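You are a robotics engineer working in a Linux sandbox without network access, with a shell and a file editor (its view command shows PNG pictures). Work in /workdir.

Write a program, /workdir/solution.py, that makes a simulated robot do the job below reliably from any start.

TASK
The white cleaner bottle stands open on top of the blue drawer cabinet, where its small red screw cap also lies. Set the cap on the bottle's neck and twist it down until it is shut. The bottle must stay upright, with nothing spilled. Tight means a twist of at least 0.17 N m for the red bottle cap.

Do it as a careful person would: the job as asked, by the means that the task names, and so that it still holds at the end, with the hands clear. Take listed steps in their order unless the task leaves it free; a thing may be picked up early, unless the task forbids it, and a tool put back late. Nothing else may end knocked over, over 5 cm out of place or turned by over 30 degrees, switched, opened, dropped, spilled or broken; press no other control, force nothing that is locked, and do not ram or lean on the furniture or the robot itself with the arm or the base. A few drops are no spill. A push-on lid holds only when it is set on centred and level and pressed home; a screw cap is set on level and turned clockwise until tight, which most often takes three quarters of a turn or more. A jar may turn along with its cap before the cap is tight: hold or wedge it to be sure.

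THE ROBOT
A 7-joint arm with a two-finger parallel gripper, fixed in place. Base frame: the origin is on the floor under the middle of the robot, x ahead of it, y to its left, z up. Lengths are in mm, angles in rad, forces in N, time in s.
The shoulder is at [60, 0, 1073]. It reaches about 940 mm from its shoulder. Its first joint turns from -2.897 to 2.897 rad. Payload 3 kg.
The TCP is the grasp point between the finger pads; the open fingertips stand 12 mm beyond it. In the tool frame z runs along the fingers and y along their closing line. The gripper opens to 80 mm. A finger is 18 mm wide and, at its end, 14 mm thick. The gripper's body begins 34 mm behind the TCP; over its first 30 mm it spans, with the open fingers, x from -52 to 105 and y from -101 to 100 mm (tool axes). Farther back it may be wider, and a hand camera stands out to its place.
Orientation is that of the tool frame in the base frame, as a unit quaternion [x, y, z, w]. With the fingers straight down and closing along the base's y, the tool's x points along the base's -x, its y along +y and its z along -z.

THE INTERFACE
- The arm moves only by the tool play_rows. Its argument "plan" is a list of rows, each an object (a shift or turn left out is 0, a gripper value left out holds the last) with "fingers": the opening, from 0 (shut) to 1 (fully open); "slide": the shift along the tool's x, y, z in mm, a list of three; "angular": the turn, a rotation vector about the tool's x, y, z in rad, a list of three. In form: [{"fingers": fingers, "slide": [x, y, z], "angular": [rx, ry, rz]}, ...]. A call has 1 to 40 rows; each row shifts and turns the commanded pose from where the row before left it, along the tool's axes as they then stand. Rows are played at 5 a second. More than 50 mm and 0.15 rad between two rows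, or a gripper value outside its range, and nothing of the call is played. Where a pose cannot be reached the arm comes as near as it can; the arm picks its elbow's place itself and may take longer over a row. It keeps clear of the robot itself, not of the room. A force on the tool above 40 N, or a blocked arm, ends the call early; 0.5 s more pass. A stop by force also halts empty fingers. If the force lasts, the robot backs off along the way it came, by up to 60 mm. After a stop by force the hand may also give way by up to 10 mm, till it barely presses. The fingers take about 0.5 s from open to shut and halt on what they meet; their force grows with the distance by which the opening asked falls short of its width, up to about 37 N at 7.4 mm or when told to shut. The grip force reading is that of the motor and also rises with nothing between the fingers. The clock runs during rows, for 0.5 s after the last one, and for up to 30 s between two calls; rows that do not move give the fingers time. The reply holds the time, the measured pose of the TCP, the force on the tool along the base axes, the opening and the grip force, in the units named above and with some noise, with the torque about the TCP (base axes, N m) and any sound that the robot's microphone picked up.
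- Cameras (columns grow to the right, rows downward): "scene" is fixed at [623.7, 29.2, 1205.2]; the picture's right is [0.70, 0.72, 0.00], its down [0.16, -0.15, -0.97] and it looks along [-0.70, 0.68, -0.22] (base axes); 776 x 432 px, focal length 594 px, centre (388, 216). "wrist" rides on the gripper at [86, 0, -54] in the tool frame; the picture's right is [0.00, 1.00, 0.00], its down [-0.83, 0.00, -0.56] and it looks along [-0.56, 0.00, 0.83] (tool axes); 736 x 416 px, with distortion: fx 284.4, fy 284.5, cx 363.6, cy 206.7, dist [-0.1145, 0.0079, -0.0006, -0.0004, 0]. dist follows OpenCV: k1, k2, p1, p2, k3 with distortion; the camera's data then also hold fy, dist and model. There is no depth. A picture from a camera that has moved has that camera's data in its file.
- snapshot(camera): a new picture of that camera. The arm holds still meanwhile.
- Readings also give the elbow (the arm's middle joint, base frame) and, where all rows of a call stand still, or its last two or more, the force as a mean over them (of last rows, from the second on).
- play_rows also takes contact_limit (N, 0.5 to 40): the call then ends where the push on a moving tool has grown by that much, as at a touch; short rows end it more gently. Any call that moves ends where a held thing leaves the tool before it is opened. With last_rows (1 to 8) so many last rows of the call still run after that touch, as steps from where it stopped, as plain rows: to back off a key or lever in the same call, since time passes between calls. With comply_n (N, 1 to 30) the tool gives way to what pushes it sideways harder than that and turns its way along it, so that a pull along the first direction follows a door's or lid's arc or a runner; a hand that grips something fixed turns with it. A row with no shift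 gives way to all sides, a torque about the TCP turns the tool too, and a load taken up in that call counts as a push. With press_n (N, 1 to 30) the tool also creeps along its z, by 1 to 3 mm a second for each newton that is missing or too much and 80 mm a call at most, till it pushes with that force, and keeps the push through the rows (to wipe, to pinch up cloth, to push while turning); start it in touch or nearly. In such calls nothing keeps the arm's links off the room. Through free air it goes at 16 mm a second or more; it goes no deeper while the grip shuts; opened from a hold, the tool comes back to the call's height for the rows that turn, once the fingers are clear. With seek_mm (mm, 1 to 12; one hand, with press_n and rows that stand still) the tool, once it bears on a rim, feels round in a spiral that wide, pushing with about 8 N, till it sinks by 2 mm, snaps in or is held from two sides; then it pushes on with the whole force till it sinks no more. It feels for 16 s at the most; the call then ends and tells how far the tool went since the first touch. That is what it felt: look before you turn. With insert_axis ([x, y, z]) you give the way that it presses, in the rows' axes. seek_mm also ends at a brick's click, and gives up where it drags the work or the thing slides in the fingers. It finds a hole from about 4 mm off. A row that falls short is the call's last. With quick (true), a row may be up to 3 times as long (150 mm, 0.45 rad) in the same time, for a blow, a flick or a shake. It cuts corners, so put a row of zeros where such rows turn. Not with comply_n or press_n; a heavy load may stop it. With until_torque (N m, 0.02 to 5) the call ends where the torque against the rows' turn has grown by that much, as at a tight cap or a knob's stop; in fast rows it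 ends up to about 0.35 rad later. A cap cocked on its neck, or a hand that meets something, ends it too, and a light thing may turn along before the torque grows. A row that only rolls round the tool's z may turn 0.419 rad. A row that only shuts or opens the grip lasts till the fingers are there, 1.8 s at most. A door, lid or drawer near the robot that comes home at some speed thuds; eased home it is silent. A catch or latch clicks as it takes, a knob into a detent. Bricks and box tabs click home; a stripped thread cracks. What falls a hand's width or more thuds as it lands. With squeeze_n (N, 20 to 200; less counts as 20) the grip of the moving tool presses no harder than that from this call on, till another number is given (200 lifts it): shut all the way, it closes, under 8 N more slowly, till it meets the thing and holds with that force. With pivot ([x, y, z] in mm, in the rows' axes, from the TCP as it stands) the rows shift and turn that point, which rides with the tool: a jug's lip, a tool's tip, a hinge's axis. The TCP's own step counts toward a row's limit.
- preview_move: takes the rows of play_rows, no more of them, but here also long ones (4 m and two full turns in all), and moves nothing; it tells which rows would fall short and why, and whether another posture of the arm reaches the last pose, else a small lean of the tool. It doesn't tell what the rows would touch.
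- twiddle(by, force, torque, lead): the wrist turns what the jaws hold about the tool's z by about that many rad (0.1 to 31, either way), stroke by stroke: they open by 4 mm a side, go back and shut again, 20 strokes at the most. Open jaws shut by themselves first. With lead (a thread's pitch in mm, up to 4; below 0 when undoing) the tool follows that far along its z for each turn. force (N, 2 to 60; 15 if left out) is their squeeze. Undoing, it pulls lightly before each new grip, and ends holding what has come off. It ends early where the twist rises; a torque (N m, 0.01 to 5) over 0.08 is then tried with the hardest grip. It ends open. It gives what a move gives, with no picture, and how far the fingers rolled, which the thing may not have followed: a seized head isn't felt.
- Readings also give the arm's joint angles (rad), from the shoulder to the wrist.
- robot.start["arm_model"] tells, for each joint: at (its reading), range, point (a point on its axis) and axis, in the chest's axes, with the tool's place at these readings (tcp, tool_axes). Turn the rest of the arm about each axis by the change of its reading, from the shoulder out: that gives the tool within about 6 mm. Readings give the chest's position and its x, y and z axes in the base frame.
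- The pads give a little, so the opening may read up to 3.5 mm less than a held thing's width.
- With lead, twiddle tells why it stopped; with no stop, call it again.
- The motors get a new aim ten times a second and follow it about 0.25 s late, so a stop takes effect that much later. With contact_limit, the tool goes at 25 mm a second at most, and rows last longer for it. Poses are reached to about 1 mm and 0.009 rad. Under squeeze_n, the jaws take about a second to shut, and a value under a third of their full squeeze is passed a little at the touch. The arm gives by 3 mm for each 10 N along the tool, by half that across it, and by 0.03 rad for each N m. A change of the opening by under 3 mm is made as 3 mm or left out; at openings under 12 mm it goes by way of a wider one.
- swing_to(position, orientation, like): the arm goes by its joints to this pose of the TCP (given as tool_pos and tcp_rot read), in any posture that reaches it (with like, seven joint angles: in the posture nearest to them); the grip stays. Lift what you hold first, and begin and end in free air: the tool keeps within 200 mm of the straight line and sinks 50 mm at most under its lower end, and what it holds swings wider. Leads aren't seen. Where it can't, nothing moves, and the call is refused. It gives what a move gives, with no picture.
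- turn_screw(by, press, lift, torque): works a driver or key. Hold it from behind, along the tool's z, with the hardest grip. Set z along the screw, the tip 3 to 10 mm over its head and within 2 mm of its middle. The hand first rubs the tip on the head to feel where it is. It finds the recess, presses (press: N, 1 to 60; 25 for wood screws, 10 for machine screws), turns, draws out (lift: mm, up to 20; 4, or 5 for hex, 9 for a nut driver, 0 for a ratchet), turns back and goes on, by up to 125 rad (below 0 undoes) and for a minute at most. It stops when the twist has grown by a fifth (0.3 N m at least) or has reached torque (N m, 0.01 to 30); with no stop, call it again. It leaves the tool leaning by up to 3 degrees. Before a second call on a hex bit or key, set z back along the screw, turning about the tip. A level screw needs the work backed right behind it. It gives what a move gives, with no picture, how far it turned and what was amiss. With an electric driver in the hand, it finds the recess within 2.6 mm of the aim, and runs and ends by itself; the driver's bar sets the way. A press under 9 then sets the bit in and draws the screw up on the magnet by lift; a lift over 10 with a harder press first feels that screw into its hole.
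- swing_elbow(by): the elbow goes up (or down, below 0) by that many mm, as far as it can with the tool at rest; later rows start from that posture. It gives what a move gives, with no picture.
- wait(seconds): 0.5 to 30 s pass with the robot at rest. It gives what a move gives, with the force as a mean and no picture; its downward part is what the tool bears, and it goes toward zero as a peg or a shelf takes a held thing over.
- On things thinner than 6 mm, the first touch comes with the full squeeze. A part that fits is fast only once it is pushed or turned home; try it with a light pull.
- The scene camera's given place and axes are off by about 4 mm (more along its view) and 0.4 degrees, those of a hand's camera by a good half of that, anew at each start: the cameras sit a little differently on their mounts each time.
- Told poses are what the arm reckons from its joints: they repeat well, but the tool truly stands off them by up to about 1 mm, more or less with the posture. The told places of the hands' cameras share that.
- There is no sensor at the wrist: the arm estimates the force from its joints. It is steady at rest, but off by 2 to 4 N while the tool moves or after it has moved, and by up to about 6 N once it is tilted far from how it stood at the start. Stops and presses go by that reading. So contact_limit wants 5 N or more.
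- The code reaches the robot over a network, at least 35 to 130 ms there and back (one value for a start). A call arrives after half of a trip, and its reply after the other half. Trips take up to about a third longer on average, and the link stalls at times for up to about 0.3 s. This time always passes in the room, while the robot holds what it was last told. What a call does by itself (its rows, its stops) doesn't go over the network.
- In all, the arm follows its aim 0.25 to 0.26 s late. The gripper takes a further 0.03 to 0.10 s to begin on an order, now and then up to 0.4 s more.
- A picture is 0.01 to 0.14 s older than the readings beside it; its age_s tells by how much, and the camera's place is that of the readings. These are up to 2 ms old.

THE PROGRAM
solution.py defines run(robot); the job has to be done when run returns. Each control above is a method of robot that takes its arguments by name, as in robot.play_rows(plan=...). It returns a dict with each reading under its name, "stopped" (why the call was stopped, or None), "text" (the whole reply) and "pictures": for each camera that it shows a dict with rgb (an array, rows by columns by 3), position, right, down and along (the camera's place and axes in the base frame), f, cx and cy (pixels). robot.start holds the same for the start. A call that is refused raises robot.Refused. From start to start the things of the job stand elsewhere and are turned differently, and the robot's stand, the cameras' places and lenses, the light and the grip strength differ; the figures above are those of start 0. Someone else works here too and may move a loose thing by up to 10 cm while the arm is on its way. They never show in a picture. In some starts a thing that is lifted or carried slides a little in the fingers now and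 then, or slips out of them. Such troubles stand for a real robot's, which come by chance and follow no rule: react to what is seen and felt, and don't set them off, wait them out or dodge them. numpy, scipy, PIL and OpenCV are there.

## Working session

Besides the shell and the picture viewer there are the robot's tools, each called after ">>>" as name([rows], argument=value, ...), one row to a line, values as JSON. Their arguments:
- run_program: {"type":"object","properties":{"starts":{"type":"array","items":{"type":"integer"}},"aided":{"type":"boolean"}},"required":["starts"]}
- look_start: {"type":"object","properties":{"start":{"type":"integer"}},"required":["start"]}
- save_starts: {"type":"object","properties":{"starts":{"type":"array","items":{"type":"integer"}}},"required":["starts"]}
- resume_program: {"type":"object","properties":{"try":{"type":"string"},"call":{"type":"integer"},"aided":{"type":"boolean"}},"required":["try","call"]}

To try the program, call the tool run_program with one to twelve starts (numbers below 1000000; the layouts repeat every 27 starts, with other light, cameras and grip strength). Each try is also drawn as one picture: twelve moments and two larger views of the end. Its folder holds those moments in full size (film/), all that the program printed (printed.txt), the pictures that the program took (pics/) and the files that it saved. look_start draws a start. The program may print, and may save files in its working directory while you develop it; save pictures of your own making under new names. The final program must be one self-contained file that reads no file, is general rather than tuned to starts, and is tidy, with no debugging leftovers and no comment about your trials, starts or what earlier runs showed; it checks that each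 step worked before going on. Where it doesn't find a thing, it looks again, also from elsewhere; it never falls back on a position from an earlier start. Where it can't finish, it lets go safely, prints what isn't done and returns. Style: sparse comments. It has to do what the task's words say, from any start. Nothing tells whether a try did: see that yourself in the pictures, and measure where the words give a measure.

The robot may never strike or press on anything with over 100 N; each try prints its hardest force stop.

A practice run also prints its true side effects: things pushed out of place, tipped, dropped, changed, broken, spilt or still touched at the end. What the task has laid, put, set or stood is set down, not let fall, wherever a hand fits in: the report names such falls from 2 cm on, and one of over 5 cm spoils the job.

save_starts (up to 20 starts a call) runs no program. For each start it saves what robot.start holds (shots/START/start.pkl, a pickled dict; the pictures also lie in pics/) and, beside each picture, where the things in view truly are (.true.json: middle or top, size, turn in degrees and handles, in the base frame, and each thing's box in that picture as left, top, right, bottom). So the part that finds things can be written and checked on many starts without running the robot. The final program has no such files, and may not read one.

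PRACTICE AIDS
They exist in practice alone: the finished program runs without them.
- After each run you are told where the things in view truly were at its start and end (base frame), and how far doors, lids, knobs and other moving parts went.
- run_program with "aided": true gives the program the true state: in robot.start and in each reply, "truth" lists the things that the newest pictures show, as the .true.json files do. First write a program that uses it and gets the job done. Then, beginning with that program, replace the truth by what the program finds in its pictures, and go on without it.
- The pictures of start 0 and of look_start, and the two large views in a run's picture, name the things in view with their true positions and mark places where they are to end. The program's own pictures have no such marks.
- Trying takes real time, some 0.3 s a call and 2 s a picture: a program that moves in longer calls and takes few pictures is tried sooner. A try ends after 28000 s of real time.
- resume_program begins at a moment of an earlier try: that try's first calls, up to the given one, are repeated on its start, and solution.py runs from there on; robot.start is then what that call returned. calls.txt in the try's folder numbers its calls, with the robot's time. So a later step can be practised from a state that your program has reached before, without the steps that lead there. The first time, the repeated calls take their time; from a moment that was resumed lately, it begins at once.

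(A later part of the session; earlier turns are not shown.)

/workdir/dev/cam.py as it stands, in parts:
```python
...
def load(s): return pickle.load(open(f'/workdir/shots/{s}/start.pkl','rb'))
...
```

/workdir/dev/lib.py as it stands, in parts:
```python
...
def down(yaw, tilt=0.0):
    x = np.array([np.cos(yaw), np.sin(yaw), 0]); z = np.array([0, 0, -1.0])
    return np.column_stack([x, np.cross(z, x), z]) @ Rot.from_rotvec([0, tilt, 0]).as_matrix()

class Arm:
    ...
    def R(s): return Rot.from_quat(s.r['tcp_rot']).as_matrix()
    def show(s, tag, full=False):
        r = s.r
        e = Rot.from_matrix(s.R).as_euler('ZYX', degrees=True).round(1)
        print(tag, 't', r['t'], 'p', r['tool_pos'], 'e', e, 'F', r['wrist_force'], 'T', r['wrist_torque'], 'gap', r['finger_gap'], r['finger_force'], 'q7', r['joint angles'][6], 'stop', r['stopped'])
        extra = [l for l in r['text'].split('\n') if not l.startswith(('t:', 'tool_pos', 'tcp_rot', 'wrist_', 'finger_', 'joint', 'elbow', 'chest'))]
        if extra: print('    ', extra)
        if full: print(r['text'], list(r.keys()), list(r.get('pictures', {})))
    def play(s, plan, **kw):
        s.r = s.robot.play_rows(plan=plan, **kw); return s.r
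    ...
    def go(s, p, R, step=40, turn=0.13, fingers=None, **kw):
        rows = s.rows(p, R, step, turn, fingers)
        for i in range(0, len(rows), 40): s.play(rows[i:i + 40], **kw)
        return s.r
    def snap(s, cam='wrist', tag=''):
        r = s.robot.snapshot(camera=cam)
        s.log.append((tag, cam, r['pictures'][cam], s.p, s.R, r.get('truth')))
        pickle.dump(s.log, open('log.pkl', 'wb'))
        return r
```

>>> resume_program(try="003_start0", call=38, aided=true)

```text
start 0: the program ran to its end; ended at 202 s after 132 calls; force stops 1, the hardest at 40 N; side effects: none; picture: runs/007_start0/film.png
truly, at the start (base frame, mm): cleaner bottle middle [71.0, 594.0, 874.0], turned -27.0 degrees; sponge middle [-140.0, 580.0, 736.0]
truly, at the end (base frame, mm): cleaner bottle middle [65.0, 626.0, 874.0], turned 25.0 degrees; red bottle cap middle [65.0, 626.0, 944.0], turned -110.0 degrees; blue wiping cloth middle [242.0, 482.0, 801.0], its own corners [[116.0, 360.0, 801.0], [355.0, 355.0, 802.0], [362.0, 597.0, 801.0], [123.0, 601.0, 801.0]], 100% lying open; tub lid middle [-140.0, 750.0, 776.0], turned 0.0 degrees; sponge middle [-140.0, 580.0, 736.0]; parts tub middle [-140.0, 750.0, 749.0], turned 0.0 degrees; steel dish middle [381.0, 770.0, 825.0], turned 0.0 degrees; blue ink pad middle [-265.0, 690.0, 726.0], turned 0.0 degrees; label printer plug middle [-140.0, 925.0, 753.0], turned 0.0 degrees
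F 10 force [ 0.3 -0.8 11.2] read [-0.1 -1.5 10.9] T [ 0.06  0.01 -0.01] [0.0, 0.0] z 949.0 949.4 ([71.0, 596.0], -42.0, 0, -122.0) None
     z after lift 952.8
F 10 force [ 0.1  0.7 10.6] read [-0.2  1.7  9.1] T [-0.02 -0.03 -0.03] [0.02, 0.02] z 949.1 949.1 ([71.0, 599.0], -76.0, 0, -122.0) None
     z after lift 952.7
F 15 force [ 1.8 -1.7 15.8] read [ 1.4 -2.5 14.1] T [0.1  0.06 0.03] [-0.06, -0.06] z 949.8 949.9 ([71.0, 600.0], -108.0, 0, -124.0) None
     z after lift 953.0
F 20 force [-1.   0.4 18.9] read [-1.7  0.1 18.6] T [0.12 0.05 0.02] [-0.19, -0.19] z 949.1 949.2 ([71.0, 602.0], -138.0, 0, -128.0) None
     z after lift 952.5
F 25 force [ 0.9  0.9 25.4] read [ 0.4  1.  24.3] T [0.15 0.07 0.03] [0.04, 0.04] z 949.0 949.1 ([71.0, 604.0], -170.0, 0, -131.0) None
     z after lift 951.5
F 30 force [ 0.9 -0.9 28.7] read [ 0.6 -1.1 28.3] T [ 0.045 -0.045 -0.115] [0.05, 0.04] z 949.5 948.6 ([71.0, 606.0], 160.0, 0, -135.0) None
     z after lift 953.6
F 30 force [-0.1  1.  28.7] read [-0.3  0.6 27.8] T [0.22 0.12 0.07] [-0.08, -0.08] z 949.6 949.7 ([73.0, 610.0], 125.0, 0, -134.0) None
     z after lift 953.0
F 33 force [-0.4 -0.4 33.5] read [-0.5 -1.5 33.3] T [0.205 0.115 0.035] [-0.14, -0.13] z 948.4 948.4 ([71.0, 613.0], 92.0, 0, -135.0) None
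     z after lift 952.0
F 36 force [-4.5  1.1 34.1] read [-5.3  0.6 33.2] T [ 0.   -0.11 -0.12] [0.01, 0.01] z 949.2 949.0 ([65.0, 620.0], 58.0, 1, -135.0) None
     z after lift 952.9
F 36 force [-0.6  1.1 36. ] read [-0.5  1.3 35. ] T [0.21 0.07 0.  ] [-0.02, -0.02] z 949.9 950.0 ([65.0, 626.0], 25.0, 0, -136.0) None
     z after lift 952.3
```

```bash
cd /workdir; cat > dev/e5.py <<'E'
def tr(a):
    t = {x['name']: x for x in a.robot.snapshot(camera='wrist').get('truth')}
    b, c = t['cleaner bottle'], t['red bottle cap']
    return b['centre'][:2], b['yaw'], b['tilt'], (c['yaw'] - b['yaw'] + 180) % 360 - 180
def yaw(a): return np.arctan2(a.R[1, 0], a.R[0, 0])
def decay(a):
    out = [(0, a.r['wrist_torque'][2])]; t0 = a.r['t']
    for i in range(4):
        r = a.robot.snapshot(camera='wrist'); out.append((round(r['t'] - t0, 2), r['wrist_torque'][2]))
    for w in (0.5, 1, 2, 3):
        r = a.robot.wait(seconds=w); out.append((round(r['t'] - t0, 2), r['wrist_torque'][2]))
    print('      decay', out)
def run(robot):
    a = Arm(robot); bot = np.array(tr(a)[0])
    a.go([*bot, 960], a.R, fingers=0.55)
    while a.r['joint angles'][6] > -2.3: a.play([{'angular': [0, 0, -0.3]}] * 3)
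    a.go([*bot, 950], down(yaw(a))); a.go([*bot, 949.5], down(yaw(a)))
    a.play([{'fingers': 0}], squeeze_n=200)
    a.play([{'angular': [0, 0, 0.02]}] * 10, press_n=30); a.show('30'); print(tr(a))
    a.play([{'angular': [0, 0, 0.05]}] * 12, press_n=30); a.show('30'); decay(a); print(tr(a))
    for i in range(7):
        d = np.clip((36 - a.r['wrist_force'][2]) * 0.4, -1.5, 1.5)
        a.play([{'slide': [0, 0, d / 4], 'angular': [0, 0, 0.04]}] * 4 + [{'angular': [0, 0, 0.04]}] * 5); a.show('36')
        if i % 2: decay(a)
        print(tr(a))
        if a.r['stopped']: break
    for i in range(3):
        a.play([{'angular': [0, 0, 0.012]}] * 2); a.show('small'); decay(a); print(tr(a))
    a.play([{'fingers': 0.55}])
    a.go(a.p + [0, 0, 60], a.R)
E
cat dev/lib.py dev/e5.py > solution.py
```

```text
(no output)
```

>>> resume_program(try="003_start0", call=38, aided=true)

```text
start 0: the program crashed; ended at 59 s after 15 calls; force stops 0; side effects: solvent/cap is still touched; picture: runs/008_start0/film.png
truly, at the start (base frame, mm): cleaner bottle middle [71.0, 594.0, 874.0], turned -27.0 degrees; sponge middle [-140.0, 580.0, 736.0]
truly, at the end (base frame, mm): cleaner bottle middle [69.0, 598.0, 874.0], turned -44.0 degrees; red bottle cap middle [69.0, 598.0, 944.0], turned -175.0 degrees; blue wiping cloth middle [242.0, 482.0, 801.0], its own corners [[116.0, 360.0, 801.0], [355.0, 355.0, 802.0], [362.0, 597.0, 801.0], [123.0, 601.0, 801.0]], 100% lying open; sponge middle [-140.0, 580.0, 736.0]; tub lid middle [-140.0, 750.0, 776.0], turned 0.0 degrees; parts tub middle [-140.0, 750.0, 749.0], turned 0.0 degrees; steel dish middle [381.0, 770.0, 825.0], turned 0.0 degrees; blue ink pad middle [-265.0, 690.0, 726.0],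 turned 0.0 degrees; label printer plug middle [-140.0, 925.0, 753.0], turned 0.0 degrees; rubber stamp middle [-275.0, 790.0, 759.0], turned 90.0 degrees; label printer cord middle [-208.0, 876.0, 733.0]
30 t 56.1 p [70.2, 596.2, 949.4] e [109.1  -0.6 179.9] F [1.9, -2.1, 29.1] T [0.1, 0.15, 0.07] gap 28.6 37.2 q7 -2.854 stop None
([71.0, 596.0], -28.0, 0, -113.0)
30 t 59.2 p [68.0, 597.6, 949.0] e [  74.9   -0.9 -179.6] F [-3.4, 1.0, 29.2] T [0.18, -0.31, 0.01] gap 28.6 37.3 q7 -2.29 stop None
Traceback (most recent call last):
  File "solution.py", line 63, in run
    a.play([{'angular': [0, 0, 0.05]}] * 12, press_n=30); a.show('30'); decay(a); print(tr(a))
                                                                        ~~~~~^^^
  File "solution.py", line 52, in decay
    r = a.robot.snapshot(camera='wrist'); out.append((round(r['t'] - t0, 2), r['wrist_torque'][2]))
                                                            ~^^^^^
KeyError: 't'
```

```bash
cd /workdir; cut -c1-200 runs/008_start0/printed.txt | head -14
```

```text
30 t 56.1 p [70.2, 596.2, 949.4] e [109.1  -0.6 179.9] F [1.9, -2.1, 29.1] T [0.1, 0.15, 0.07] gap 28.6 37.2 q7 -2.854 stop None
([71.0, 596.0], -28.0, 0, -113.0)
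30 t 59.2 p [68.0, 597.6, 949.0] e [  74.9   -0.9 -179.6] F [-3.4, 1.0, 29.2] T [0.18, -0.31, 0.01] gap 28.6 37.3 q7 -2.29 stop None
Traceback (most recent call last):
  File "solution.py", line 63, in run
    a.play([{'angular': [0, 0, 0.05]}] * 12, press_n=30); a.show('30'); decay(a); print(tr(a))
                                                                        ~~~~~^^^
  File "solution.py", line 52, in decay
    r = a.robot.snapshot(camera='wrist'); out.append((round(r['t'] - t0, 2), r['wrist_torque'][2]))
                                                            ~^^^^^
```

```bash
cd /workdir; python3 - <<'E'
s=open('/workdir/dev/e5.py').read()
s=s.replace("""    for i in range(4):
        r = a.robot.snapshot(camera='wrist'); out.append((round(r['t'] - t0, 2), r['wrist_torque'][2]))
    for w in (0.5, 1, 2, 3):""","""    for w in (0.5, 0.5, 0.5, 1, 2, 4):""")
open('/workdir/dev/e5.py','w').write(s)
s=open('/workdir/dev/lib.py').read()
s=s.replace("'stop', r['stopped'])","'stop', (r['stopped'] or '')[:60])").replace("'elbow', 'chest'))","'elbow', 'chest', 'mean force', 'stopped'))").replace("as_euler('ZYX', degrees=True).round(1)","as_euler('ZYX', degrees=True); e[2] = e[2] % 360 - 180; e = e.round(1).tolist()")
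open('/workdir/dev/lib.py','w').write(s)
E
cat dev/lib.py dev/e5.py > solution.py
```

```text
(no output)
```

>>> resume_program(try="003_start0", call=38, aided=true)

```text
start 0: the program ran to its end; ended at 169 s after 79 calls; force stops 0; side effects: none; picture: runs/009_start0/film.png
truly, at the start (base frame, mm): cleaner bottle middle [71.0, 594.0, 874.0], turned -27.0 degrees; sponge middle [-140.0, 580.0, 736.0]
truly, at the end (base frame, mm): cleaner bottle middle [73.0, 599.0, 874.0], turned 175.0 degrees; red bottle cap middle [73.0, 599.0, 944.0], turned 37.0 degrees; blue wiping cloth middle [242.0, 482.0, 801.0], its own corners [[116.0, 360.0, 801.0], [355.0, 355.0, 802.0], [362.0, 597.0, 801.0], [123.0, 601.0, 801.0]], 100% lying open; sponge middle [-140.0, 580.0, 736.0]; tub lid middle [-140.0, 750.0, 776.0], turned 0.0 degrees; parts tub middle [-140.0, 750.0, 749.0], turned 0.0 degrees; steel dish middle [381.0, 770.0, 825.0], turned 0.0 degrees; blue ink pad middle [-265.0, 690.0, 726.0], turned 0.0 degrees
0 t 60.3 p [69.1, 598.4, 949.2] e [75.0, -0.7, 0.2] F [-3.2, 1.3, 30.7] T [0.17, -0.14, 0.0] gap 28.6 36.9 q7 -2.293 stop 
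      decay [(0, 0.0), (1.1, -0.07), (2.1, -0.1), (3.2, -0.11), (4.8, -0.12), (7.4, -0.12), (12.0, -0.12)]
([70.0, 599.0], -46.0, 0, -129.0)
36 t 74.8 p [69.6, 598.5, 949.0] e [54.5, -0.6, 0.1] F [1.2, 1.0, 34.1] T [0.14, -0.06, 0.24] gap 28.6 36.8 q7 -1.963 stop 
([70.0, 599.0], -59.0, 0, -136.0)
36 t 77.3 p [69.8, 598.8, 948.8] e [34.1, -0.4, 0.1] F [0.5, -0.3, 36.1] T [0.01, 0.01, 0.17] gap 28.6 36.9 q7 -1.63 stop 
      decay [(0, 0.17), (1.1, 0.08), (2.2, 0.0), (3.3, -0.05), (4.9, -0.09), (7.5, -0.1), (12.1, -0.11)]
([71.0, 599.0], -79.0, 0, -137.0)
36 t 91.9 p [69.6, 598.4, 948.8] e [13.6, -0.4, 0.2] F [1.7, 0.5, 36.6] T [-0.12, -0.03, 0.33] gap 28.6 37.2 q7 -1.302 stop 
([71.0, 599.0], -99.0, 0, -137.0)
36 t 94.4 p [69.7, 598.7, 948.7] e [-7.1, -0.2, 0.2] F [-0.7, -1.0, 36.5] T [-0.2, -0.01, 0.18] gap 28.6 36.7 q7 -0.979 stop 
      decay [(0, 0.18), (1.1, 0.07), (2.2, 0.01), (3.3, -0.03), (4.8, -0.06), (7.4, -0.07), (12.0, -0.09)]
([71.0, 599.0], -120.0, 0, -137.0)
36 t 108.9 p [70.1, 598.2, 948.9] e [-27.9, -0.0, 0.4] F [-0.9, -1.4, 33.4] T [-0.08, -0.12, 0.19] gap 28.6 36.9 q7 -0.648 stop 
([71.0, 598.0], -140.0, 0, -137.0)
36 t 111.5 p [69.7, 598.7, 948.8] e [-48.5, 0.1, 0.3] F [-2.1, -1.7, 35.6] T [-0.07, 0.12, 0.15] gap 28.6 37.0 q7 -0.326 stop 
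      decay [(0, 0.15), (1.0, 0.04), (2.1, -0.03), (3.2, -0.06), (4.8, -0.09), (7.4, -0.1), (12.0, -0.13)]
([70.0, 598.0], -161.0, 0, -138.0)
36 t 126.0 p [69.5, 598.6, 948.6] e [-69.2, 0.2, 0.4] F [1.5, -2.3, 35.2] T [-0.01, 0.06, 0.34] gap 28.6 36.6 q7 -0.002 stop 
([70.0, 598.0], 179.0, 0, -138.0)
small t 127.1 p [69.7, 598.5, 948.6] e [-70.5, 0.4, 0.3] F [0.7, -0.9, 35.2] T [0.07, 0.19, 0.23] gap 28.6 37.5 q7 0.017 stop 
      decay [(0, 0.23), (1.1, 0.13), (2.2, 0.08), (3.3, 0.05), (4.9, 0.03), (7.5, 0.01), (12.1, 0.01)]
([70.0, 598.0], 177.0, 0, -137.0)
small t 140.3 p [69.7, 598.8, 948.5] e [-71.9, 0.3, 0.4] F [1.4, -2.6, 35.1] T [0.09, 0.24, 0.25] gap 28.6 37.3 q7 0.038 stop 
      decay [(0, 0.25), (1.1, 0.13), (2.1, 0.07), (3.2, 0.03), (4.8, 0.0), (7.4, 0.0), (12.0, -0.01)]
([70.0, 598.0], 176.0, 0, -138.0)
small t 153.4 p [69.9, 598.9, 948.5] e [-73.2, 0.5, 0.2] F [0.9, -1.6, 36.0] T [0.0, 0.18, 0.08] gap 28.6 36.9 q7 0.056 stop 
      decay [(0, 0.08), (1.1, -0.02), (2.2, -0.09), (3.3, -0.13), (4.9, -0.16), (7.5, -0.17), (12.1, -0.18)]
([70.0, 599.0], 174.0, 0, -137.0)
```

```bash
cd /workdir; cut -c1-200 runs/009_start0/printed.txt | head -16
```

```text
30 t 57.1 p [70.2, 596.6, 949.2] e [109.1, -0.1, -0.1] F [2.5, -4.0, 29.4] T [-0.12, 0.09, -0.08] gap 28.6 37.2 q7 -2.857 stop 
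([71.0, 596.0], -28.0, 1, -113.0)
30 t 60.3 p [69.1, 598.4, 949.2] e [75.0, -0.7, 0.2] F [-3.2, 1.3, 30.7] T [0.17, -0.14, 0.0] gap 28.6 36.9 q7 -2.293 stop 
      decay [(0, 0.0), (1.1, -0.07), (2.1, -0.1), (3.2, -0.11), (4.8, -0.12), (7.4, -0.12), (12.0, -0.12)]
([70.0, 599.0], -46.0, 0, -129.0)
36 t 74.8 p [69.6, 598.5, 949.0] e [54.5, -0.6, 0.1] F [1.2, 1.0, 34.1] T [0.14, -0.06, 0.24] gap 28.6 36.8 q7 -1.963 stop 
([70.0, 599.0], -59.0, 0, -136.0)
36 t 77.3 p [69.8, 598.8, 948.8] e [34.1, -0.4, 0.1] F [0.5, -0.3, 36.1] T [0.01, 0.01, 0.17] gap 28.6 36.9 q7 -1.63 stop 
      decay [(0, 0.17), (1.1, 0.08), (2.2, 0.0), (3.3, -0.05), (4.9, -0.09), (7.5, -0.1), (12.1, -0.11)]
([71.0, 599.0], -79.0, 0, -137.0)
36 t 91.9 p [69.6, 598.4, 948.8] e [13.6, -0.4, 0.2] F [1.7, 0.5, 36.6] T [-0.12, -0.03, 0.33] gap 28.6 37.2 q7 -1.302 stop 
([71.0, 599.0], -99.0, 0, -137.0)
36 t 94.4 p [69.7, 598.7, 948.7] e [-7.1, -0.2, 0.2] F [-0.7, -1.0, 36.5] T [-0.2, -0.01, 0.18] gap 28.6 36.7 q7 -0.979 stop 
      decay [(0, 0.18), (1.1, 0.07), (2.2, 0.01), (3.3, -0.03), (4.8, -0.06), (7.4, -0.07), (12.0, -0.09)]
([71.0, 599.0], -120.0, 0, -137.0)
36 t 108.9 p [70.1, 598.2, 948.9] e [-27.9, -0.0, 0.4] F [-0.9, -1.4, 33.4] T [-0.08, -0.12, 0.19] gap 28.6 36.9 q7 -0.648 stop 
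```

```bash
cd /workdir; python3 - <<'E'
import pickle,cv2,numpy as np
L=pickle.load(open('runs/003_start0/log.pkl','rb'))
T=[]
for tag,cam,p,pos,R,_ in L:
    if cam=='wrist' and tag in('cap900','cap840','cap814','held','over1010','over975','touch','end'):
        im=p['rgb'][:,:,::-1][120:416,200:530].copy(); im=cv2.resize(im,None,fx=1.4,fy=1.4,interpolation=cv2.INTER_CUBIC); cv2.putText(im,tag,(5,20),0,0.7,(255,0,255),2); T.append(im)
cv2.imwrite('dev/v.png',np.vstack([np.hstack(T[:4]),np.hstack(T[4:])]))
E
```

```text
(no output)
```

View /workdir/dev/v.png

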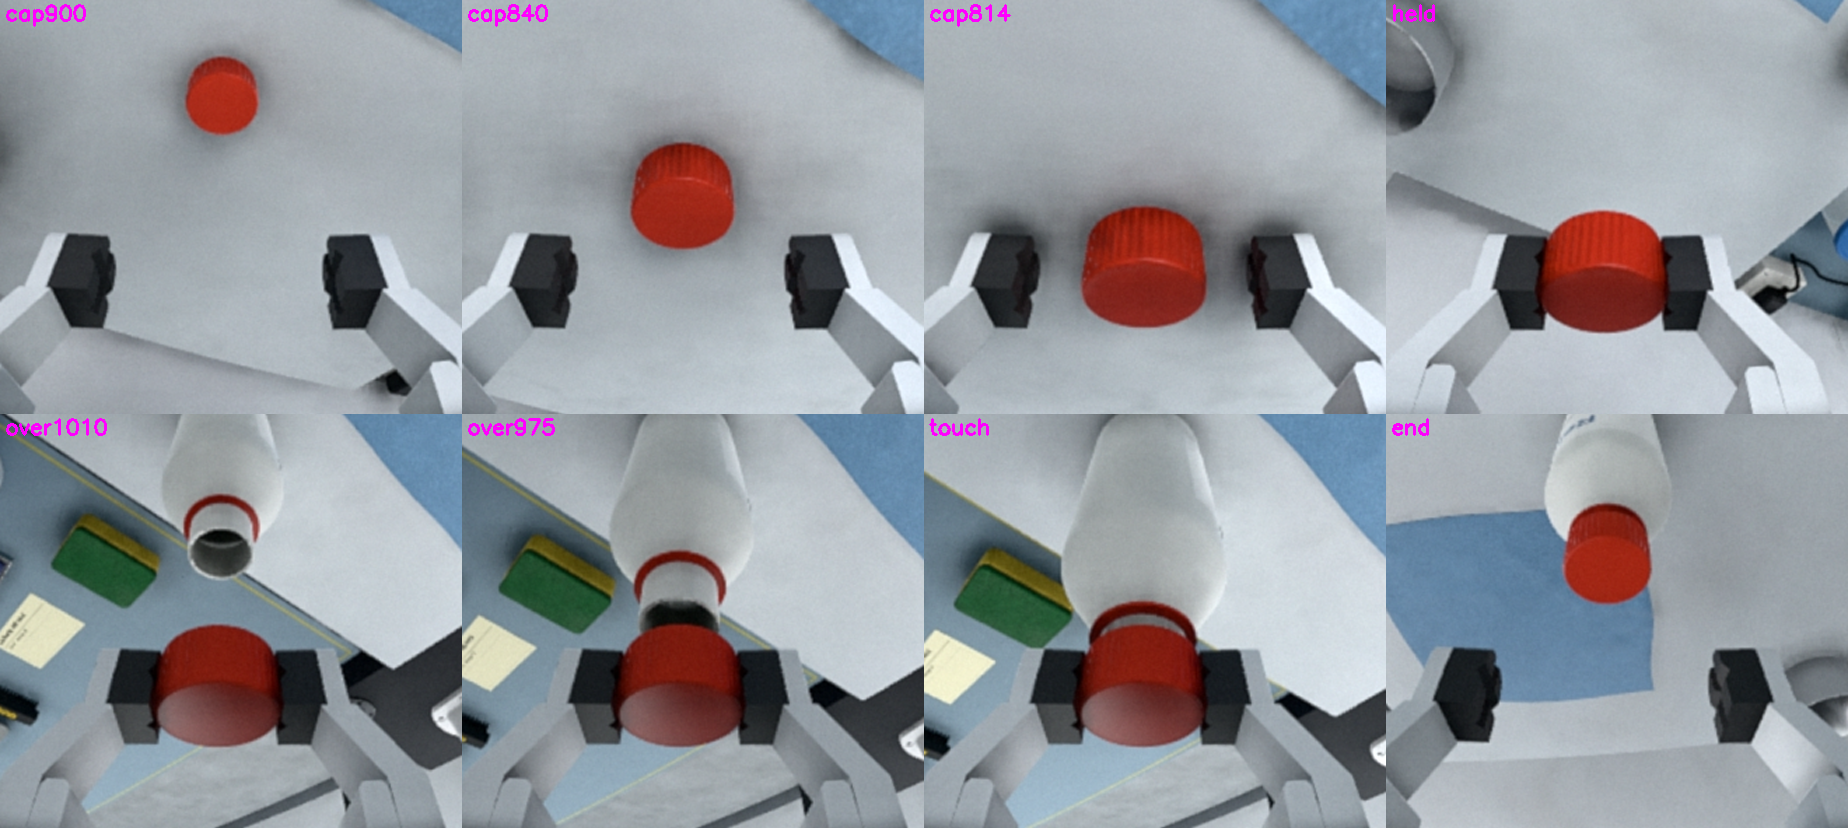

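```bash
cd /workdir; cat > dev/e6.py <<'E'
def tr(a):
    t = {x['name']: x for x in a.robot.snapshot(camera='wrist').get('truth')}
    b, c = t['cleaner bottle'], t['red bottle cap']
    return b['centre'], b['tilt'], c['centre'], c['tilt']
def run(robot):
    a = Arm(robot); a.r = robot.wait(seconds=0.5); y = np.radians(40); R0 = down(y)
    for dx, dy, tilt in [(5, 0, 0), (3.5, 0, 0), (2.5, 0, 0), (0, 3, 0), (1.5, 0, 0), (0, 0, 8), (0, 0, 4), (0, 0, 0)]:
        bot = np.array([*tr(a)[0][:2], 968]); R = down(y, np.radians(tilt))
        p = bot + R0 @ [dx, dy, 0] - (R - R0) @ [0, 0, 10]
        a.go(p, R); a.go(p, R)
        a.go(p - [0, 0, 22], R, step=2, contact_limit=5); print('---', dx, dy, tilt); a.show('touch'); print(tr(a))
        a.play([{}] * 6, press_n=6); a.show('press'); print(tr(a))
        a.play([{'slide': [0, 0, -4]}] * 5); a.show('lift'); print(tr(a))
E
cat dev/lib.py dev/e6.py > solution.py
```

```text
(no output)
```

>>> resume_program(try="003_start0", call=18, aided=true)

```text
start 0: the program ran to its end; ended at 79 s after 73 calls; force stops 0; side effects: solvent/cap is still touched; picture: runs/010_start0/film.png
truly, at the start (base frame, mm): cleaner bottle middle [71.0, 594.0, 874.0], turned -27.0 degrees; sponge middle [-140.0, 580.0, 736.0]
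truly, at the end (base frame, mm): cleaner bottle middle [72.0, 596.0, 893.0], turned -27.0 degrees; red bottle cap middle [75.0, 599.0, 965.0], turned 99.0 degrees; blue wiping cloth middle [242.0, 482.0, 801.0], its own corners [[116.0, 360.0, 801.0], [355.0, 355.0, 802.0], [362.0, 597.0, 801.0], [123.0, 601.0, 801.0]], 100% lying open; sponge middle [-140.0, 580.0, 736.0]; tub lid middle [-140.0, 750.0, 776.0], turned 0.0 degrees; parts tub middle [-140.0, 750.0, 749.0], turned 0.0 degrees; steel dish middle [381.0, 770.0, 825.0], turned 0.0 degrees; blue ink pad middle [-265.0, 690.0, 726.0], turned 0.0 degrees; label printer plug middle [-140.0, 925.0, 753.0], turned 0.0 degrees
truly, parts that move: top cabinet drawer slides from 0 (shut) to 420 (open) mm: 0 at the start, 0 to 0 on the way, 0 at the end; middle cabinet drawer slides from 0 (shut) to 420 (open) mm: 0 at the start, 0 to 0 on the way, 0 at the end
 29.0 18.7 q7 -1.71 stop 
([71.0, 594.0, 874.0], 0, [73.0, 592.0, 973.0], 0)
--- 1.5 0 0
touch t 52.0 p [72.0, 595.5, 961.2] e [40.1, -0.0, 0.1] F [0.5, -0.1, 0.0] T [0.05, 0.06, -0.05] gap 29.0 19.0 q7 -1.703 stop stopped in row 7: the force on the tool changed by as much a
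([71.0, 594.0, 874.0], 0, [72.0, 595.0, 956.0], 0)
press t 53.9 p [71.8, 595.7, 961.1] e [40.1, -0.0, 0.1] F [0.9, -0.5, 6.2] T [-0.05, 0.07, -0.04] gap 29.0 18.7 q7 -1.705 stop 
([71.0, 594.0, 874.0], 0, [72.0, 595.0, 956.0], 0)
lift t 55.6 p [72.0, 595.0, 977.9] e [40.1, -0.0, 0.1] F [-0.3, -0.7, -0.7] T [0.11, 0.05, -0.06] gap 29.0 18.7 q7 -1.716 stop 
([71.0, 594.0, 874.0], 0, [72.0, 595.0, 973.0], 0)
--- 0 0 8
touch t 59.2 p [69.9, 593.7, 962.7] e [39.9, -7.8, -0.1] F [-0.8, -0.5, -0.6] T [0.08, -0.17, -0.1] gap 29.0 18.3 q7 -1.62 stop stopped in row 5: the force on the tool changed by as much a
([71.0, 594.0, 874.0], 0, [70.0, 594.0, 957.0], 8)
press t 61.1 p [71.1, 594.8, 952.4] e [39.8, -7.8, 0.1] F [-0.9, -1.2, 5.2] T [0.07, 0.11, -0.06] gap 29.0 19.0 q7 -1.614 stop 
([72.0, 595.0, 874.0], 1, [72.0, 595.0, 947.0], 8)
lift t 62.8 p [69.5, 593.0, 970.6] e [39.7, -7.8, -0.0] F [0.9, 0.1, -0.6] T [0.07, 0.12, -0.01] gap 29.0 18.2 q7 -1.627 stop 
([76.0, 599.0, 874.0], 0, [70.0, 593.0, 966.0], 8)
--- 0 0 4
touch t 67.5 p [75.7, 598.9, 952.2] e [39.9, -3.6, 0.1] F [0.4, -0.4, 0.0] T [0.05, 0.12, -0.08] gap 29.2 18.7 q7 -1.674 stop stopped in row 11: the force on the tool changed by as much 
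([77.0, 600.0, 874.0], 1, [76.0, 599.0, 947.0], 1)
press t 69.4 p [75.4, 599.8, 952.1] e [39.9, -4.0, -0.1] F [0.6, -1.0, 6.1] T [-0.03, 0.08, -0.04] gap 29.0 18.8 q7 -1.672 stop 
([77.0, 601.0, 874.0], 1, [76.0, 600.0, 947.0], 1)
lift t 71.1 p [74.2, 597.9, 969.8] e [39.8, -4.1, 0.1] F [0.2, -0.3, -2.3] T [0.09, 0.02, -0.12] gap 29.0 18.5 q7 -1.682 stop 
([75.0, 599.0, 892.0], 1, [75.0, 598.0, 964.0], 1)
--- 0 0 0
touch t 75.4 p [75.0, 598.9, 952.7] e [39.9, 0.1, -0.2] F [0.3, -0.3, -2.2] T [0.06, 0.11, 0.01] gap 29.0 19.0 q7 -1.717 stop stopped in row 9: the force on the tool changed by as much a
([72.0, 596.0, 875.0], 3, [75.0, 599.0, 947.0], 3)
press t 77.3 p [74.9, 599.0, 952.6] e [39.9, 0.1, -0.1] F [-0.3, -0.6, 3.7] T [0.08, 0.01, -0.05] gap 29.0 18.8 q7 -1.716 stop 
([72.0, 596.0, 875.0], 3, [75.0, 599.0, 947.0], 3)
lift t 79.0 p [75.2, 598.9, 970.6] e [39.9, 0.1, -0.2] F [0.0, -0.1, -2.9] T [0.12, 0.0, -0.1] gap 29.0 18.9 q7 -1.73 stop 
([72.0, 596.0, 893.0], 3, [75.0, 599.0, 965.0], 3)
```

```bash
cd /workdir; cut -c1-200 runs/010_start0/printed.txt | sed -E 's/ T \[[^]]*\]//; s/ q7.*stop/ stop/; s/ t [0-9.]+//; s/: the force on.*//' | head -42
```

```text
--- 5 0 0
touch p [74.5, 597.3, 961.2] e [39.7, -0.1, -0.1] F [-0.5, 0.3, 0.1] gap 29.0 19.0 stopped in row 6
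([71.0, 594.0, 874.0], 0, [75.0, 597.0, 956.0], 0)
press p [74.7, 597.3, 961.1] e [39.7, 0.0, 0.0] F [-0.7, 0.6, 5.6] gap 29.0 18.1 stop 
([71.0, 594.0, 874.0], 0, [75.0, 597.0, 956.0], 0)
lift p [75.2, 596.8, 977.9] e [39.7, -0.1, -0.1] F [0.0, -0.3, -2.6] gap 29.0 17.6 stop 
([71.0, 594.0, 874.0], 0, [75.0, 597.0, 973.0], 0)
--- 3.5 0 0
touch p [73.9, 596.6, 961.0] e [40.2, -0.1, -0.1] F [0.0, 0.1, -0.1] gap 29.0 18.6 stopped in row 6
([71.0, 594.0, 874.0], 0, [74.0, 596.0, 956.0], 0)
press p [73.8, 596.7, 960.9] e [39.6, 0.0, -0.1] F [0.2, -0.5, 5.9] gap 29.0 18.8 stop 
([71.0, 594.0, 874.0], 0, [74.0, 596.0, 956.0], 0)
lift p [74.2, 596.4, 977.5] e [39.6, -0.1, -0.0] F [-0.7, -0.2, -0.6] gap 29.0 18.1 stop 
([71.0, 594.0, 874.0], 0, [74.0, 596.0, 972.0], 0)
--- 2.5 0 0
touch p [74.1, 595.5, 961.2] e [39.7, -0.1, 0.2] F [0.0, -0.7, -1.2] gap 29.0 18.4 stopped in row 5
([71.0, 594.0, 874.0], 0, [74.0, 595.0, 956.0], 0)
press p [73.4, 595.8, 961.2] e [39.8, 0.1, 0.1] F [0.9, -2.2, 5.7] gap 29.0 18.9 stop 
([71.0, 594.0, 874.0], 0, [73.0, 596.0, 956.0], 0)
lift p [73.4, 595.2, 977.8] e [39.7, 0.0, 0.3] F [0.3, -0.3, -1.5] gap 29.0 18.8 stop 
([71.0, 594.0, 874.0], 0, [73.0, 595.0, 973.0], 0)
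--- 0 3 0
touch p [73.2, 592.0, 961.1] e [40.1, 0.0, -0.1] F [0.0, -0.4, -0.2] gap 29.0 18.0 stopped in row 7
([71.0, 594.0, 874.0], 0, [73.0, 592.0, 956.0], 0)
press p [73.1, 592.2, 961.0] e [40.1, -0.0, 0.1] F [-0.1, -0.6, 6.0] gap 29.0 18.4 stop 
([71.0, 594.0, 874.0], 0, [73.0, 592.0, 956.0], 0)
lift p [72.9, 591.8, 977.9] e [40.1, -0.0, 0.1] F [0.8, -0.9, -2.0] gap 29.0 18.7 stop 
([71.0, 594.0, 874.0], 0, [73.0, 592.0, 973.0], 0)
--- 1.5 0 0
touch p [72.0, 595.5, 961.2] e [40.1, -0.0, 0.1] F [0.5, -0.1, 0.0] gap 29.0 19.0 stopped in row 7
([71.0, 594.0, 874.0], 0, [72.0, 595.0, 956.0], 0)
press p [71.8, 595.7, 961.1] e [40.1, -0.0, 0.1] F [0.9, -0.5, 6.2] gap 29.0 18.7 stop 
([71.0, 594.0, 874.0], 0, [72.0, 595.0, 956.0], 0)
lift p [72.0, 595.0, 977.9] e [40.1, -0.0, 0.1] F [-0.3, -0.7, -0.7] gap 29.0 18.7 stop 
([71.0, 594.0, 874.0], 0, [72.0, 595.0, 973.0], 0)
--- 0 0 8
touch p [69.9, 593.7, 962.7] e [39.9, -7.8, -0.1] F [-0.8, -0.5, -0.6] gap 29.0 18.3 stopped in row 5
([71.0, 594.0, 874.0], 0, [70.0, 594.0, 957.0], 8)
press p [71.1, 594.8, 952.4] e [39.8, -7.8, 0.1] F [-0.9, -1.2, 5.2] gap 29.0 19.0 stop 
([72.0, 595.0, 874.0], 1, [72.0, 595.0, 947.0], 8)
lift p [69.5, 593.0, 970.6] e [39.7, -7.8, -0.0] F [0.9, 0.1, -0.6] gap 29.0 18.2 stop 
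([76.0, 599.0, 874.0], 0, [70.0, 593.0, 966.0], 8)
```

```bash
cd /workdir; cat > dev/vis.py <<'E'
import cv2
import numpy as np
from scipy import ndimage
from scipy.optimize import least_squares
from scipy.spatial.transform import Rotation

UP = np.array([0.0, 0.0, 1.0])

def unit(v):
    return v / np.linalg.norm(v, axis=-1, keepdims=True)

def turn(vector):
    return Rotation.from_rotvec(vector).as_matrix()

class View:
    def __init__(self, picture, mount=None):
        self.rgb = np.asarray(picture["rgb"], np.float32)
        self.focal = np.array([picture["f"], picture.get("fy", picture["f"])], float)
        self.middle = np.array([picture["cx"], picture["cy"]], float)
        self.dist = np.asarray(picture.get("dist", np.zeros(5)), float)
        self.told_place = np.asarray(picture["position"], float)
        axes = np.column_stack([picture["right"], picture["down"], picture["along"]])
        self.told_axes = Rotation.from_matrix(axes).as_matrix()
        self.mount = np.zeros(6) if mount is None else mount
        pixels = self.rgb[::4, ::4].reshape(-1, 3)
        bright = pixels[pixels.min(1) >= np.percentile(pixels.min(1), 65)]
        self.rgb *= 200.0 / np.median(bright, 0)
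        self.grey = self.rgb.mean(2)
        self.red = self.rgb[..., 0] - self.rgb[..., 1:].mean(2)

    def pose(self, mount=None):
        mount = self.mount if mount is None else mount
        return self.told_place + self.told_axes @ mount[:3], self.told_axes @ turn(mount[3:])

    def warp(self, xy):
        k1, k2, p1, p2, k3 = self.dist
        x, y = xy[..., 0], xy[..., 1]
        r2 = x * x + y * y
        gain = 1 + r2 * (k1 + r2 * (k2 + r2 * k3))
        return np.stack([x * gain + 2 * p1 * x * y + p2 * (r2 + 2 * x * x),
                         y * gain + p1 * (r2 + 2 * y * y) + 2 * p2 * x * y], -1)

    def project(self, points):
        place, axes = self.pose()
        local = (points - place) @ axes
        xy = local[..., :2] / np.maximum(local[..., 2:], 1e-3)
        pixels = self.middle + self.focal * self.warp(xy)
        pixels[np.linalg.norm(xy, axis=-1) > 1.9] = -1000.0
        return pixels

    def rays(self, pixels):
        seen = (pixels - self.middle) / self.focal
        xy = seen.copy()
        for _ in range(25):
            xy += seen - self.warp(xy)
        return np.concatenate([xy, np.ones_like(xy[..., :1])], -1)

    def sample(self, image, pixels, fill=np.nan):
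        return ndimage.map_coordinates(image, [pixels[..., 1], pixels[..., 0]], order=1, cval=fill)

def circle(centre, axis, radius, count=72):
    u = unit(np.cross(axis, np.eye(3)[np.argmin(abs(axis))]))
    angles = np.linspace(0, 2 * np.pi, count, endpoint=False)[:, None]
    return centre + radius * (np.cos(angles) * u + np.sin(angles) * np.cross(axis, u))

def outline(view, centre, axis, size, count=60):
    radius, height = size
    rims = np.vstack([circle(centre + s * height / 2 * axis, axis, radius) for s in (-1, 1)])
    hull = cv2.convexHull(view.project(rims).astype(np.float32))[:, 0].astype(float)
    hull = np.vstack([hull, hull[:1]])
    length = np.r_[0, np.cumsum(np.linalg.norm(np.diff(hull, axis=0), axis=1))]
    at = np.linspace(0, length[-1], count, endpoint=False)
    points = np.column_stack([np.interp(at, length, hull[:, i]) for i in (0, 1)])
    along = np.roll(points, -1, 0) - np.roll(points, 1, 0) + 1e-9
    normals = unit(np.column_stack([along[:, 1], -along[:, 0]]))
    return points, normals * np.sign(np.sum(normals * (points - points.mean(0))))

def red_edges(view, points, normals, reach):
    steps = np.arange(-reach - 2, reach + 2.01, 0.25)
    profile = view.sample(view.red, points[:, None] + steps[:, None] * normals[:, None])
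    fall = -ndimage.gaussian_filter1d(np.nan_to_num(profile), 3.0, axis=1, order=1) * 4
    fall[:, :8] = fall[:, -8:] = 0
    peak = fall.argmax(1)
    strength = fall.max(1)
    weight = np.clip(fall - 0.5 * strength[:, None], 0, None) * (abs(np.arange(len(steps)) - peak[:, None]) <= 8)
    shift = (weight * steps).sum(1) / (weight.sum(1) + 1e-9)
    good = (strength > 5) & np.isfinite(profile).all(1) & (abs(steps[peak]) < reach)
    found = points + shift[:, None] * normals
    tangent = np.column_stack([-normals[:, 1], normals[:, 0]])
    planes = unit(np.cross(view.rays(found + tangent), view.rays(found)))
    planes *= np.sign(np.sum(planes * view.rays(found + 3 * normals), 1))[:, None]
    return planes, good, found

def misfit(view, planes, centre, axis, size, mount=None):
    place, axes = view.pose(mount)
    normals = planes @ axes.T
    lean = normals @ axis
    return normals @ (centre - place) + size[0] * np.sqrt(1 - np.minimum(lean ** 2, 1)) + size[1] / 2 * abs(lean)
E
cat > dev/t1.py <<'E'
import sys,pickle; sys.path.insert(0,'/workdir/dev')
from vis import *
L=pickle.load(open('/workdir/runs/003_start0/log.pkl','rb'))
obs=[];ims=[]
for tag,cam,p,pos,R,_ in L:
    if cam!='wrist': continue
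    v=View(p)
    if tag in('cap900','cap840','cap814'): kind='cap'; c=np.array([261,670,808.]); size=(15,16)
    elif tag in ('over1010','over975','over968'): kind='ring'; c=np.array([71,594,931.]); size=(15,2)
    else: continue
    for it,reach in enumerate((9,4,3)):
        pts,nr=outline(v,c,UP,size)
        pl,good,found=red_edges(v,pts,nr,reach)
        if kind=='ring':
            d=unit(v.project(c-10*UP)-v.project(c)); good&=nr@d>-0.1
        r=least_squares(lambda x:misfit(v,pl[good],x,UP,size),c,loss='soft_l1',f_scale=0.2); c=r.x
    print(tag,c.round(2),good.sum(),np.std(r.fun).round(3), np.linalg.norm(c-v.pose()[0]).round())
    obs.append((kind,v,pl[good]))
    im=cv2.resize(p['rgb'][:,:,::-1],None,fx=4,fy=4,interpolation=cv2.INTER_CUBIC)
    for q in found[good]: cv2.circle(im,tuple(((q+.5)*4-.5).round().astype(int).tolist()),1,(0,255,0),-1)
    u=((v.project(c)+.5)*4).astype(int); ims.append(im[u[1]-200:u[1]+200,u[0]-200:u[0]+200])
cv2.imwrite('/workdir/dev/v.png',np.vstack([np.hstack(ims[:3]),np.hstack(ims[3:])]))
def f(x):
    m=x[:6]; out=[m[:3]/2.5*0.1,m[3:]/0.005*0.1]
    for kind,v,pl in obs:
        if kind=='cap': out.append(misfit(v,pl,np.r_[x[6:8],808],UP,(x[12],16),m))
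        else: out.append(misfit(v,pl,x[8:11],UP,(x[11],2),m))
    return np.concatenate(out)
r=least_squares(f,np.r_[np.zeros(6),261,670,71,594,931,15,15],loss='soft_l1',f_scale=0.2); print(r.x.round(3),np.std(r.fun))
E
python3 dev/t1.py
```

```text
cap900 [261.64 675.03 803.32] 60 0.139 175.0
cap840 [261.55 675.01 805.26] 60 0.182 125.0
cap814 [261.74 674.92 806.21] 60 0.204 108.0
over1010 [ 67.57 596.7  929.88] 32 0.071 159.0
over975 [ 66.99 596.68 929.83] 32 0.059 132.0
over968 [ 67.43 596.77 930.33] 32 0.06 127.0
[ 3.28900e+00  7.38900e+00  4.98700e+00 -8.00000e-03  1.00000e-03
 -5.00000e-03  2.54686e+02  6.79906e+02  6.22610e+01  5.87872e+02
  9.30913e+02  1.49550e+01  1.46060e+01] 0.1911526760057276
```

View /workdir/dev/v.png

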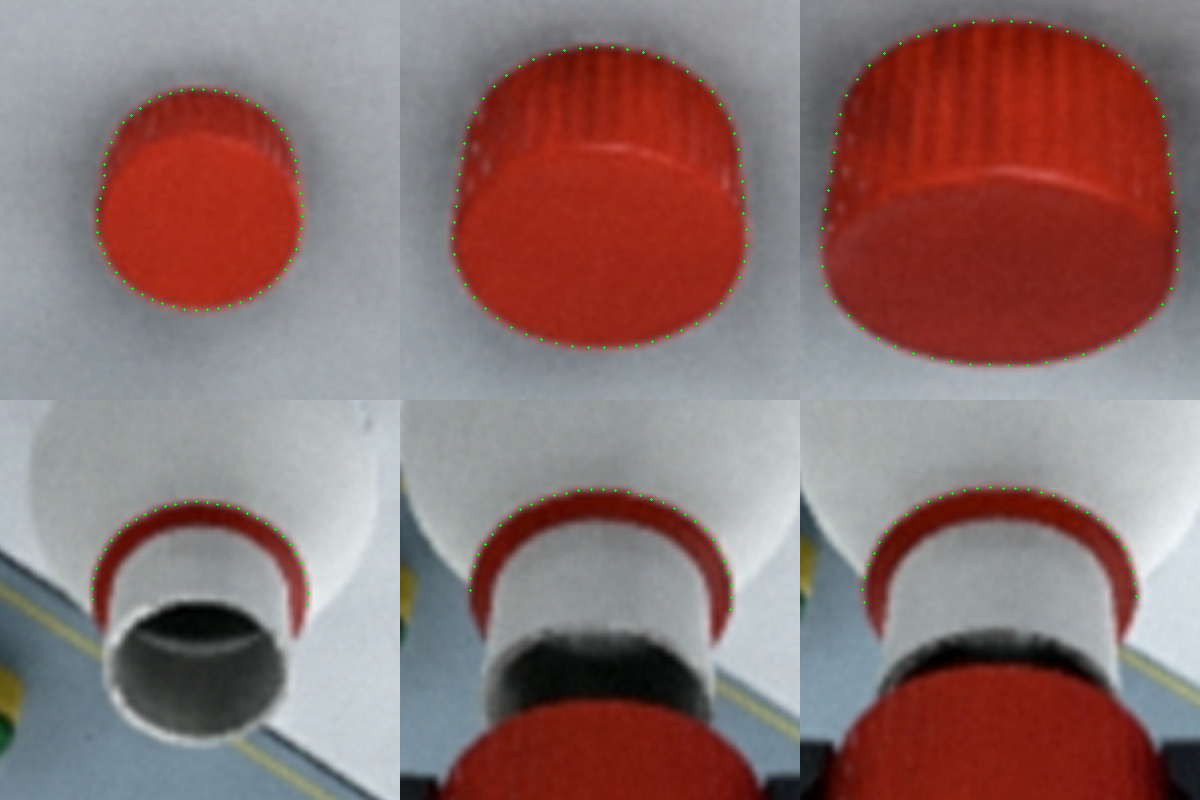

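```bash
cd /workdir; cat >> dev/vis.py <<'E'

TOP = 800.0
def on_level(view, pixels, height):
    place, axes = view.pose()
    rays = view.rays(pixels) @ axes.T
    return place + rays * ((height - place[2]) / np.minimum(rays[..., 2:], -1e-3))

def red_blobs(view):
    red = cv2.GaussianBlur(view.red, (0, 0), 0.7)
    labels, count = ndimage.label((red > 14) & (view.rgb[..., 1] - view.rgb[..., 2] < 0.5 * red + 8), np.ones((3, 3)))
    for index, box in enumerate(ndimage.find_objects(labels), 1):
        part = np.where(labels[box] == index, red[box], 0)
        rows, columns = np.nonzero(part > max(14, 0.3 * part.max()))
        if len(rows) >= 8 and part.max() > 22:
            yield np.column_stack([columns + box[1].start, rows + box[0].start]).astype(float), part.max()

def cap_candidates(view):
    found = []
    for pixels, peak in red_blobs(view):
        centre = on_level(view, pixels.mean(0), TOP + 8)
        if np.linalg.norm(centre[:2] - [60, 0]) > 1000 or peak < 45:
            continue
        expected = cv2.contourArea(outline(view, centre, UP, (15, 16))[0].astype(np.float32))
        solid = len(pixels) / (cv2.contourArea(cv2.convexHull(pixels.astype(np.float32))) + 1)
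        found.append((abs(np.log(len(pixels) / (1.15 * expected + 1))) + max(0, 0.95 - solid) * 2, centre, peak))
    return sorted(found, key=lambda item: item[0])
E
python3 - <<'E'
import sys; sys.path.insert(0,'/workdir/dev')
from cam import load
from vis import *
for s in range(40):
    d=load(s); out=[]
    for c in ('scene','wrist'):
        out+=[(c[0],round(float(e),2),p[:2].round().astype(int).tolist(),int(k)) for e,p,k in cap_candidates(View(d['pictures'][c])) if e<0.8]
    print(s,out)
E
```

```text
0 [('s', 0.2, [256, 663], 141), ('w', 0.18, [262, 667], 160)]
1 [('s', 0.14, [151, 672], 159)]
2 [('s', 0.17, [105, 716], 148)]
3 [('s', 0.29, [119, 662], 141), ('s', 0.71, [-598, 664], 115)]
4 [('s', 0.15, [324, 717], 136), ('w', 0.64, [322, 713], 139)]
5 [('s', 0.16, [173, 723], 150), ('w', 0.15, [149, 721], 168), ('w', 0.54, [252, 910], 62)]
6 [('s', 0.18, [100, 783], 139), ('w', 0.18, [101, 787], 169)]
7 [('s', 0.19, [277, 659], 132), ('w', 0.65, [144, 804], 50)]
8 [('s', 0.17, [304, 674], 138), ('s', 0.78, [-581, 766], 118), ('w', 0.35, [396, 904], 52), ('w', 0.71, [295, 665], 123)]
9 [('s', 0.2, [108, 738], 136), ('w', 0.11, [101, 749], 161)]
10 [('s', 0.16, [299, 669], 140), ('w', 0.17, [304, 668], 159)]
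11 [('s', 0.12, [196, 769], 144), ('s', 0.6, [-102, 940], 53)]
12 [('s', 0.79, [458, 13], 57), ('w', 0.15, [407, 667], 136)]
13 [('s', 0.23, [306, 672], 138), ('s', 0.72, [-553, 750], 98), ('w', 0.16, [308, 671], 164)]
14 [('s', 0.48, [163, 665], 140)]
15 [('s', 0.16, [214, 665], 99), ('s', 0.17, [-693, 612], 108), ('w', 0.12, [221, 669], 161)]
16 [('s', 0.23, [261, 677], 146), ('s', 0.68, [-240, 755], 47)]
17 [('s', 0.17, [200, 667], 126), ('s', 0.21, [-573, 557], 56), ('s', 0.37, [-564, 602], 46), ('s', 0.48, [-309, 755], 56), ('w', 0.13, [203, 673], 163)]
18 [('s', 0.15, [317, 673], 145), ('w', 0.18, [297, 666], 163)]
19 [('s', 0.23, [161, 768], 138)]
20 [('s', 0.22, [96, 706], 152)]
21 [('s', 0.16, [68, 678], 126), ('w', 0.15, [68, 669], 158)]
22 [('s', 0.27, [122, 660], 152), ('s', 0.4, [-342, 822], 54), ('s', 0.61, [-643, 663], 126), ('s', 0.65, [-546, 572], 64)]
23 [('s', 0.19, [193, 758], 145), ('w', 0.15, [200, 756], 160)]
24 [('s', 0.22, [296, 629], 150)]
25 [('s', 0.19, [219, 672], 147), ('w', 0.13, [228, 670], 158)]
26 [('s', 0.26, [189, 719], 140), ('w', 0.17, [193, 717], 170)]
27 [('s', 0.14, [250, 662], 140), ('w', 0.15, [260, 667], 159)]
28 [('s', 0.32, [142, 675], 147), ('w', 0.18, [153, 670], 155), ('w', 0.54, [175, 904], 63)]
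29 [('s', 0.16, [85, 717], 130), ('s', 0.64, [-140, 949], 54)]
30 [('s', 0.17, [105, 677], 147)]
31 [('s', 0.2, [330, 715], 139), ('w', 0.13, [329, 720], 164), ('w', 0.22, [691, 735], 58)]
32 [('s', 0.48, [166, 717], 146)]
33 [('s', 0.17, [99, 781], 142), ('w', 0.17, [100, 784], 160)]
34 [('s', 0.16, [276, 667], 136)]
35 [('s', 0.15, [314, 667], 141), ('s', 0.77, [-62, 986], 80), ('w', 0.17, [309, 660], 164)]
36 [('s', 0.22, [99, 743], 133), ('w', 0.21, [101, 738], 160)]
37 [('s', 0.26, [295, 665], 108), ('s', 0.43, [-596, 677], 47), ('s', 0.68, [-708, 606], 120), ('w', 0.16, [302, 667], 165)]
38 [('s', 0.24, [199, 763], 140), ('w', 0.16, [200, 766], 164)]
39 [('s', 0.19, [407, 667], 144), ('s', 0.7, [789, 343], 62)]
```

```bash
cd /workdir; cat > dev/e7.py <<'E'
import pickle
def run(robot):
    a = Arm(robot); print(robot.start['joint angles'])
    c = sorted([(e + (1 if k < 90 else 0), p) for v in robot.start['pictures'].values() for e, p, k in cap_candidates(View(v))], key=lambda i: i[0])[0][1]
    az = np.arctan2(c[1], c[0] - 60)
    p = np.array([60 + 380 * np.cos(az), 380 * np.sin(az), 1200])
    a.go(p, a.R); a.show('there')
    for w in (0.7, 0, -0.7):
        a.go(p, down(az + np.pi - w)); a.show('look'); a.snap(tag='over')
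    a.snap('scene', 'over')
E
cat dev/lib.py dev/vis.py dev/e7.py > solution.py
```

```text
(no output)
```

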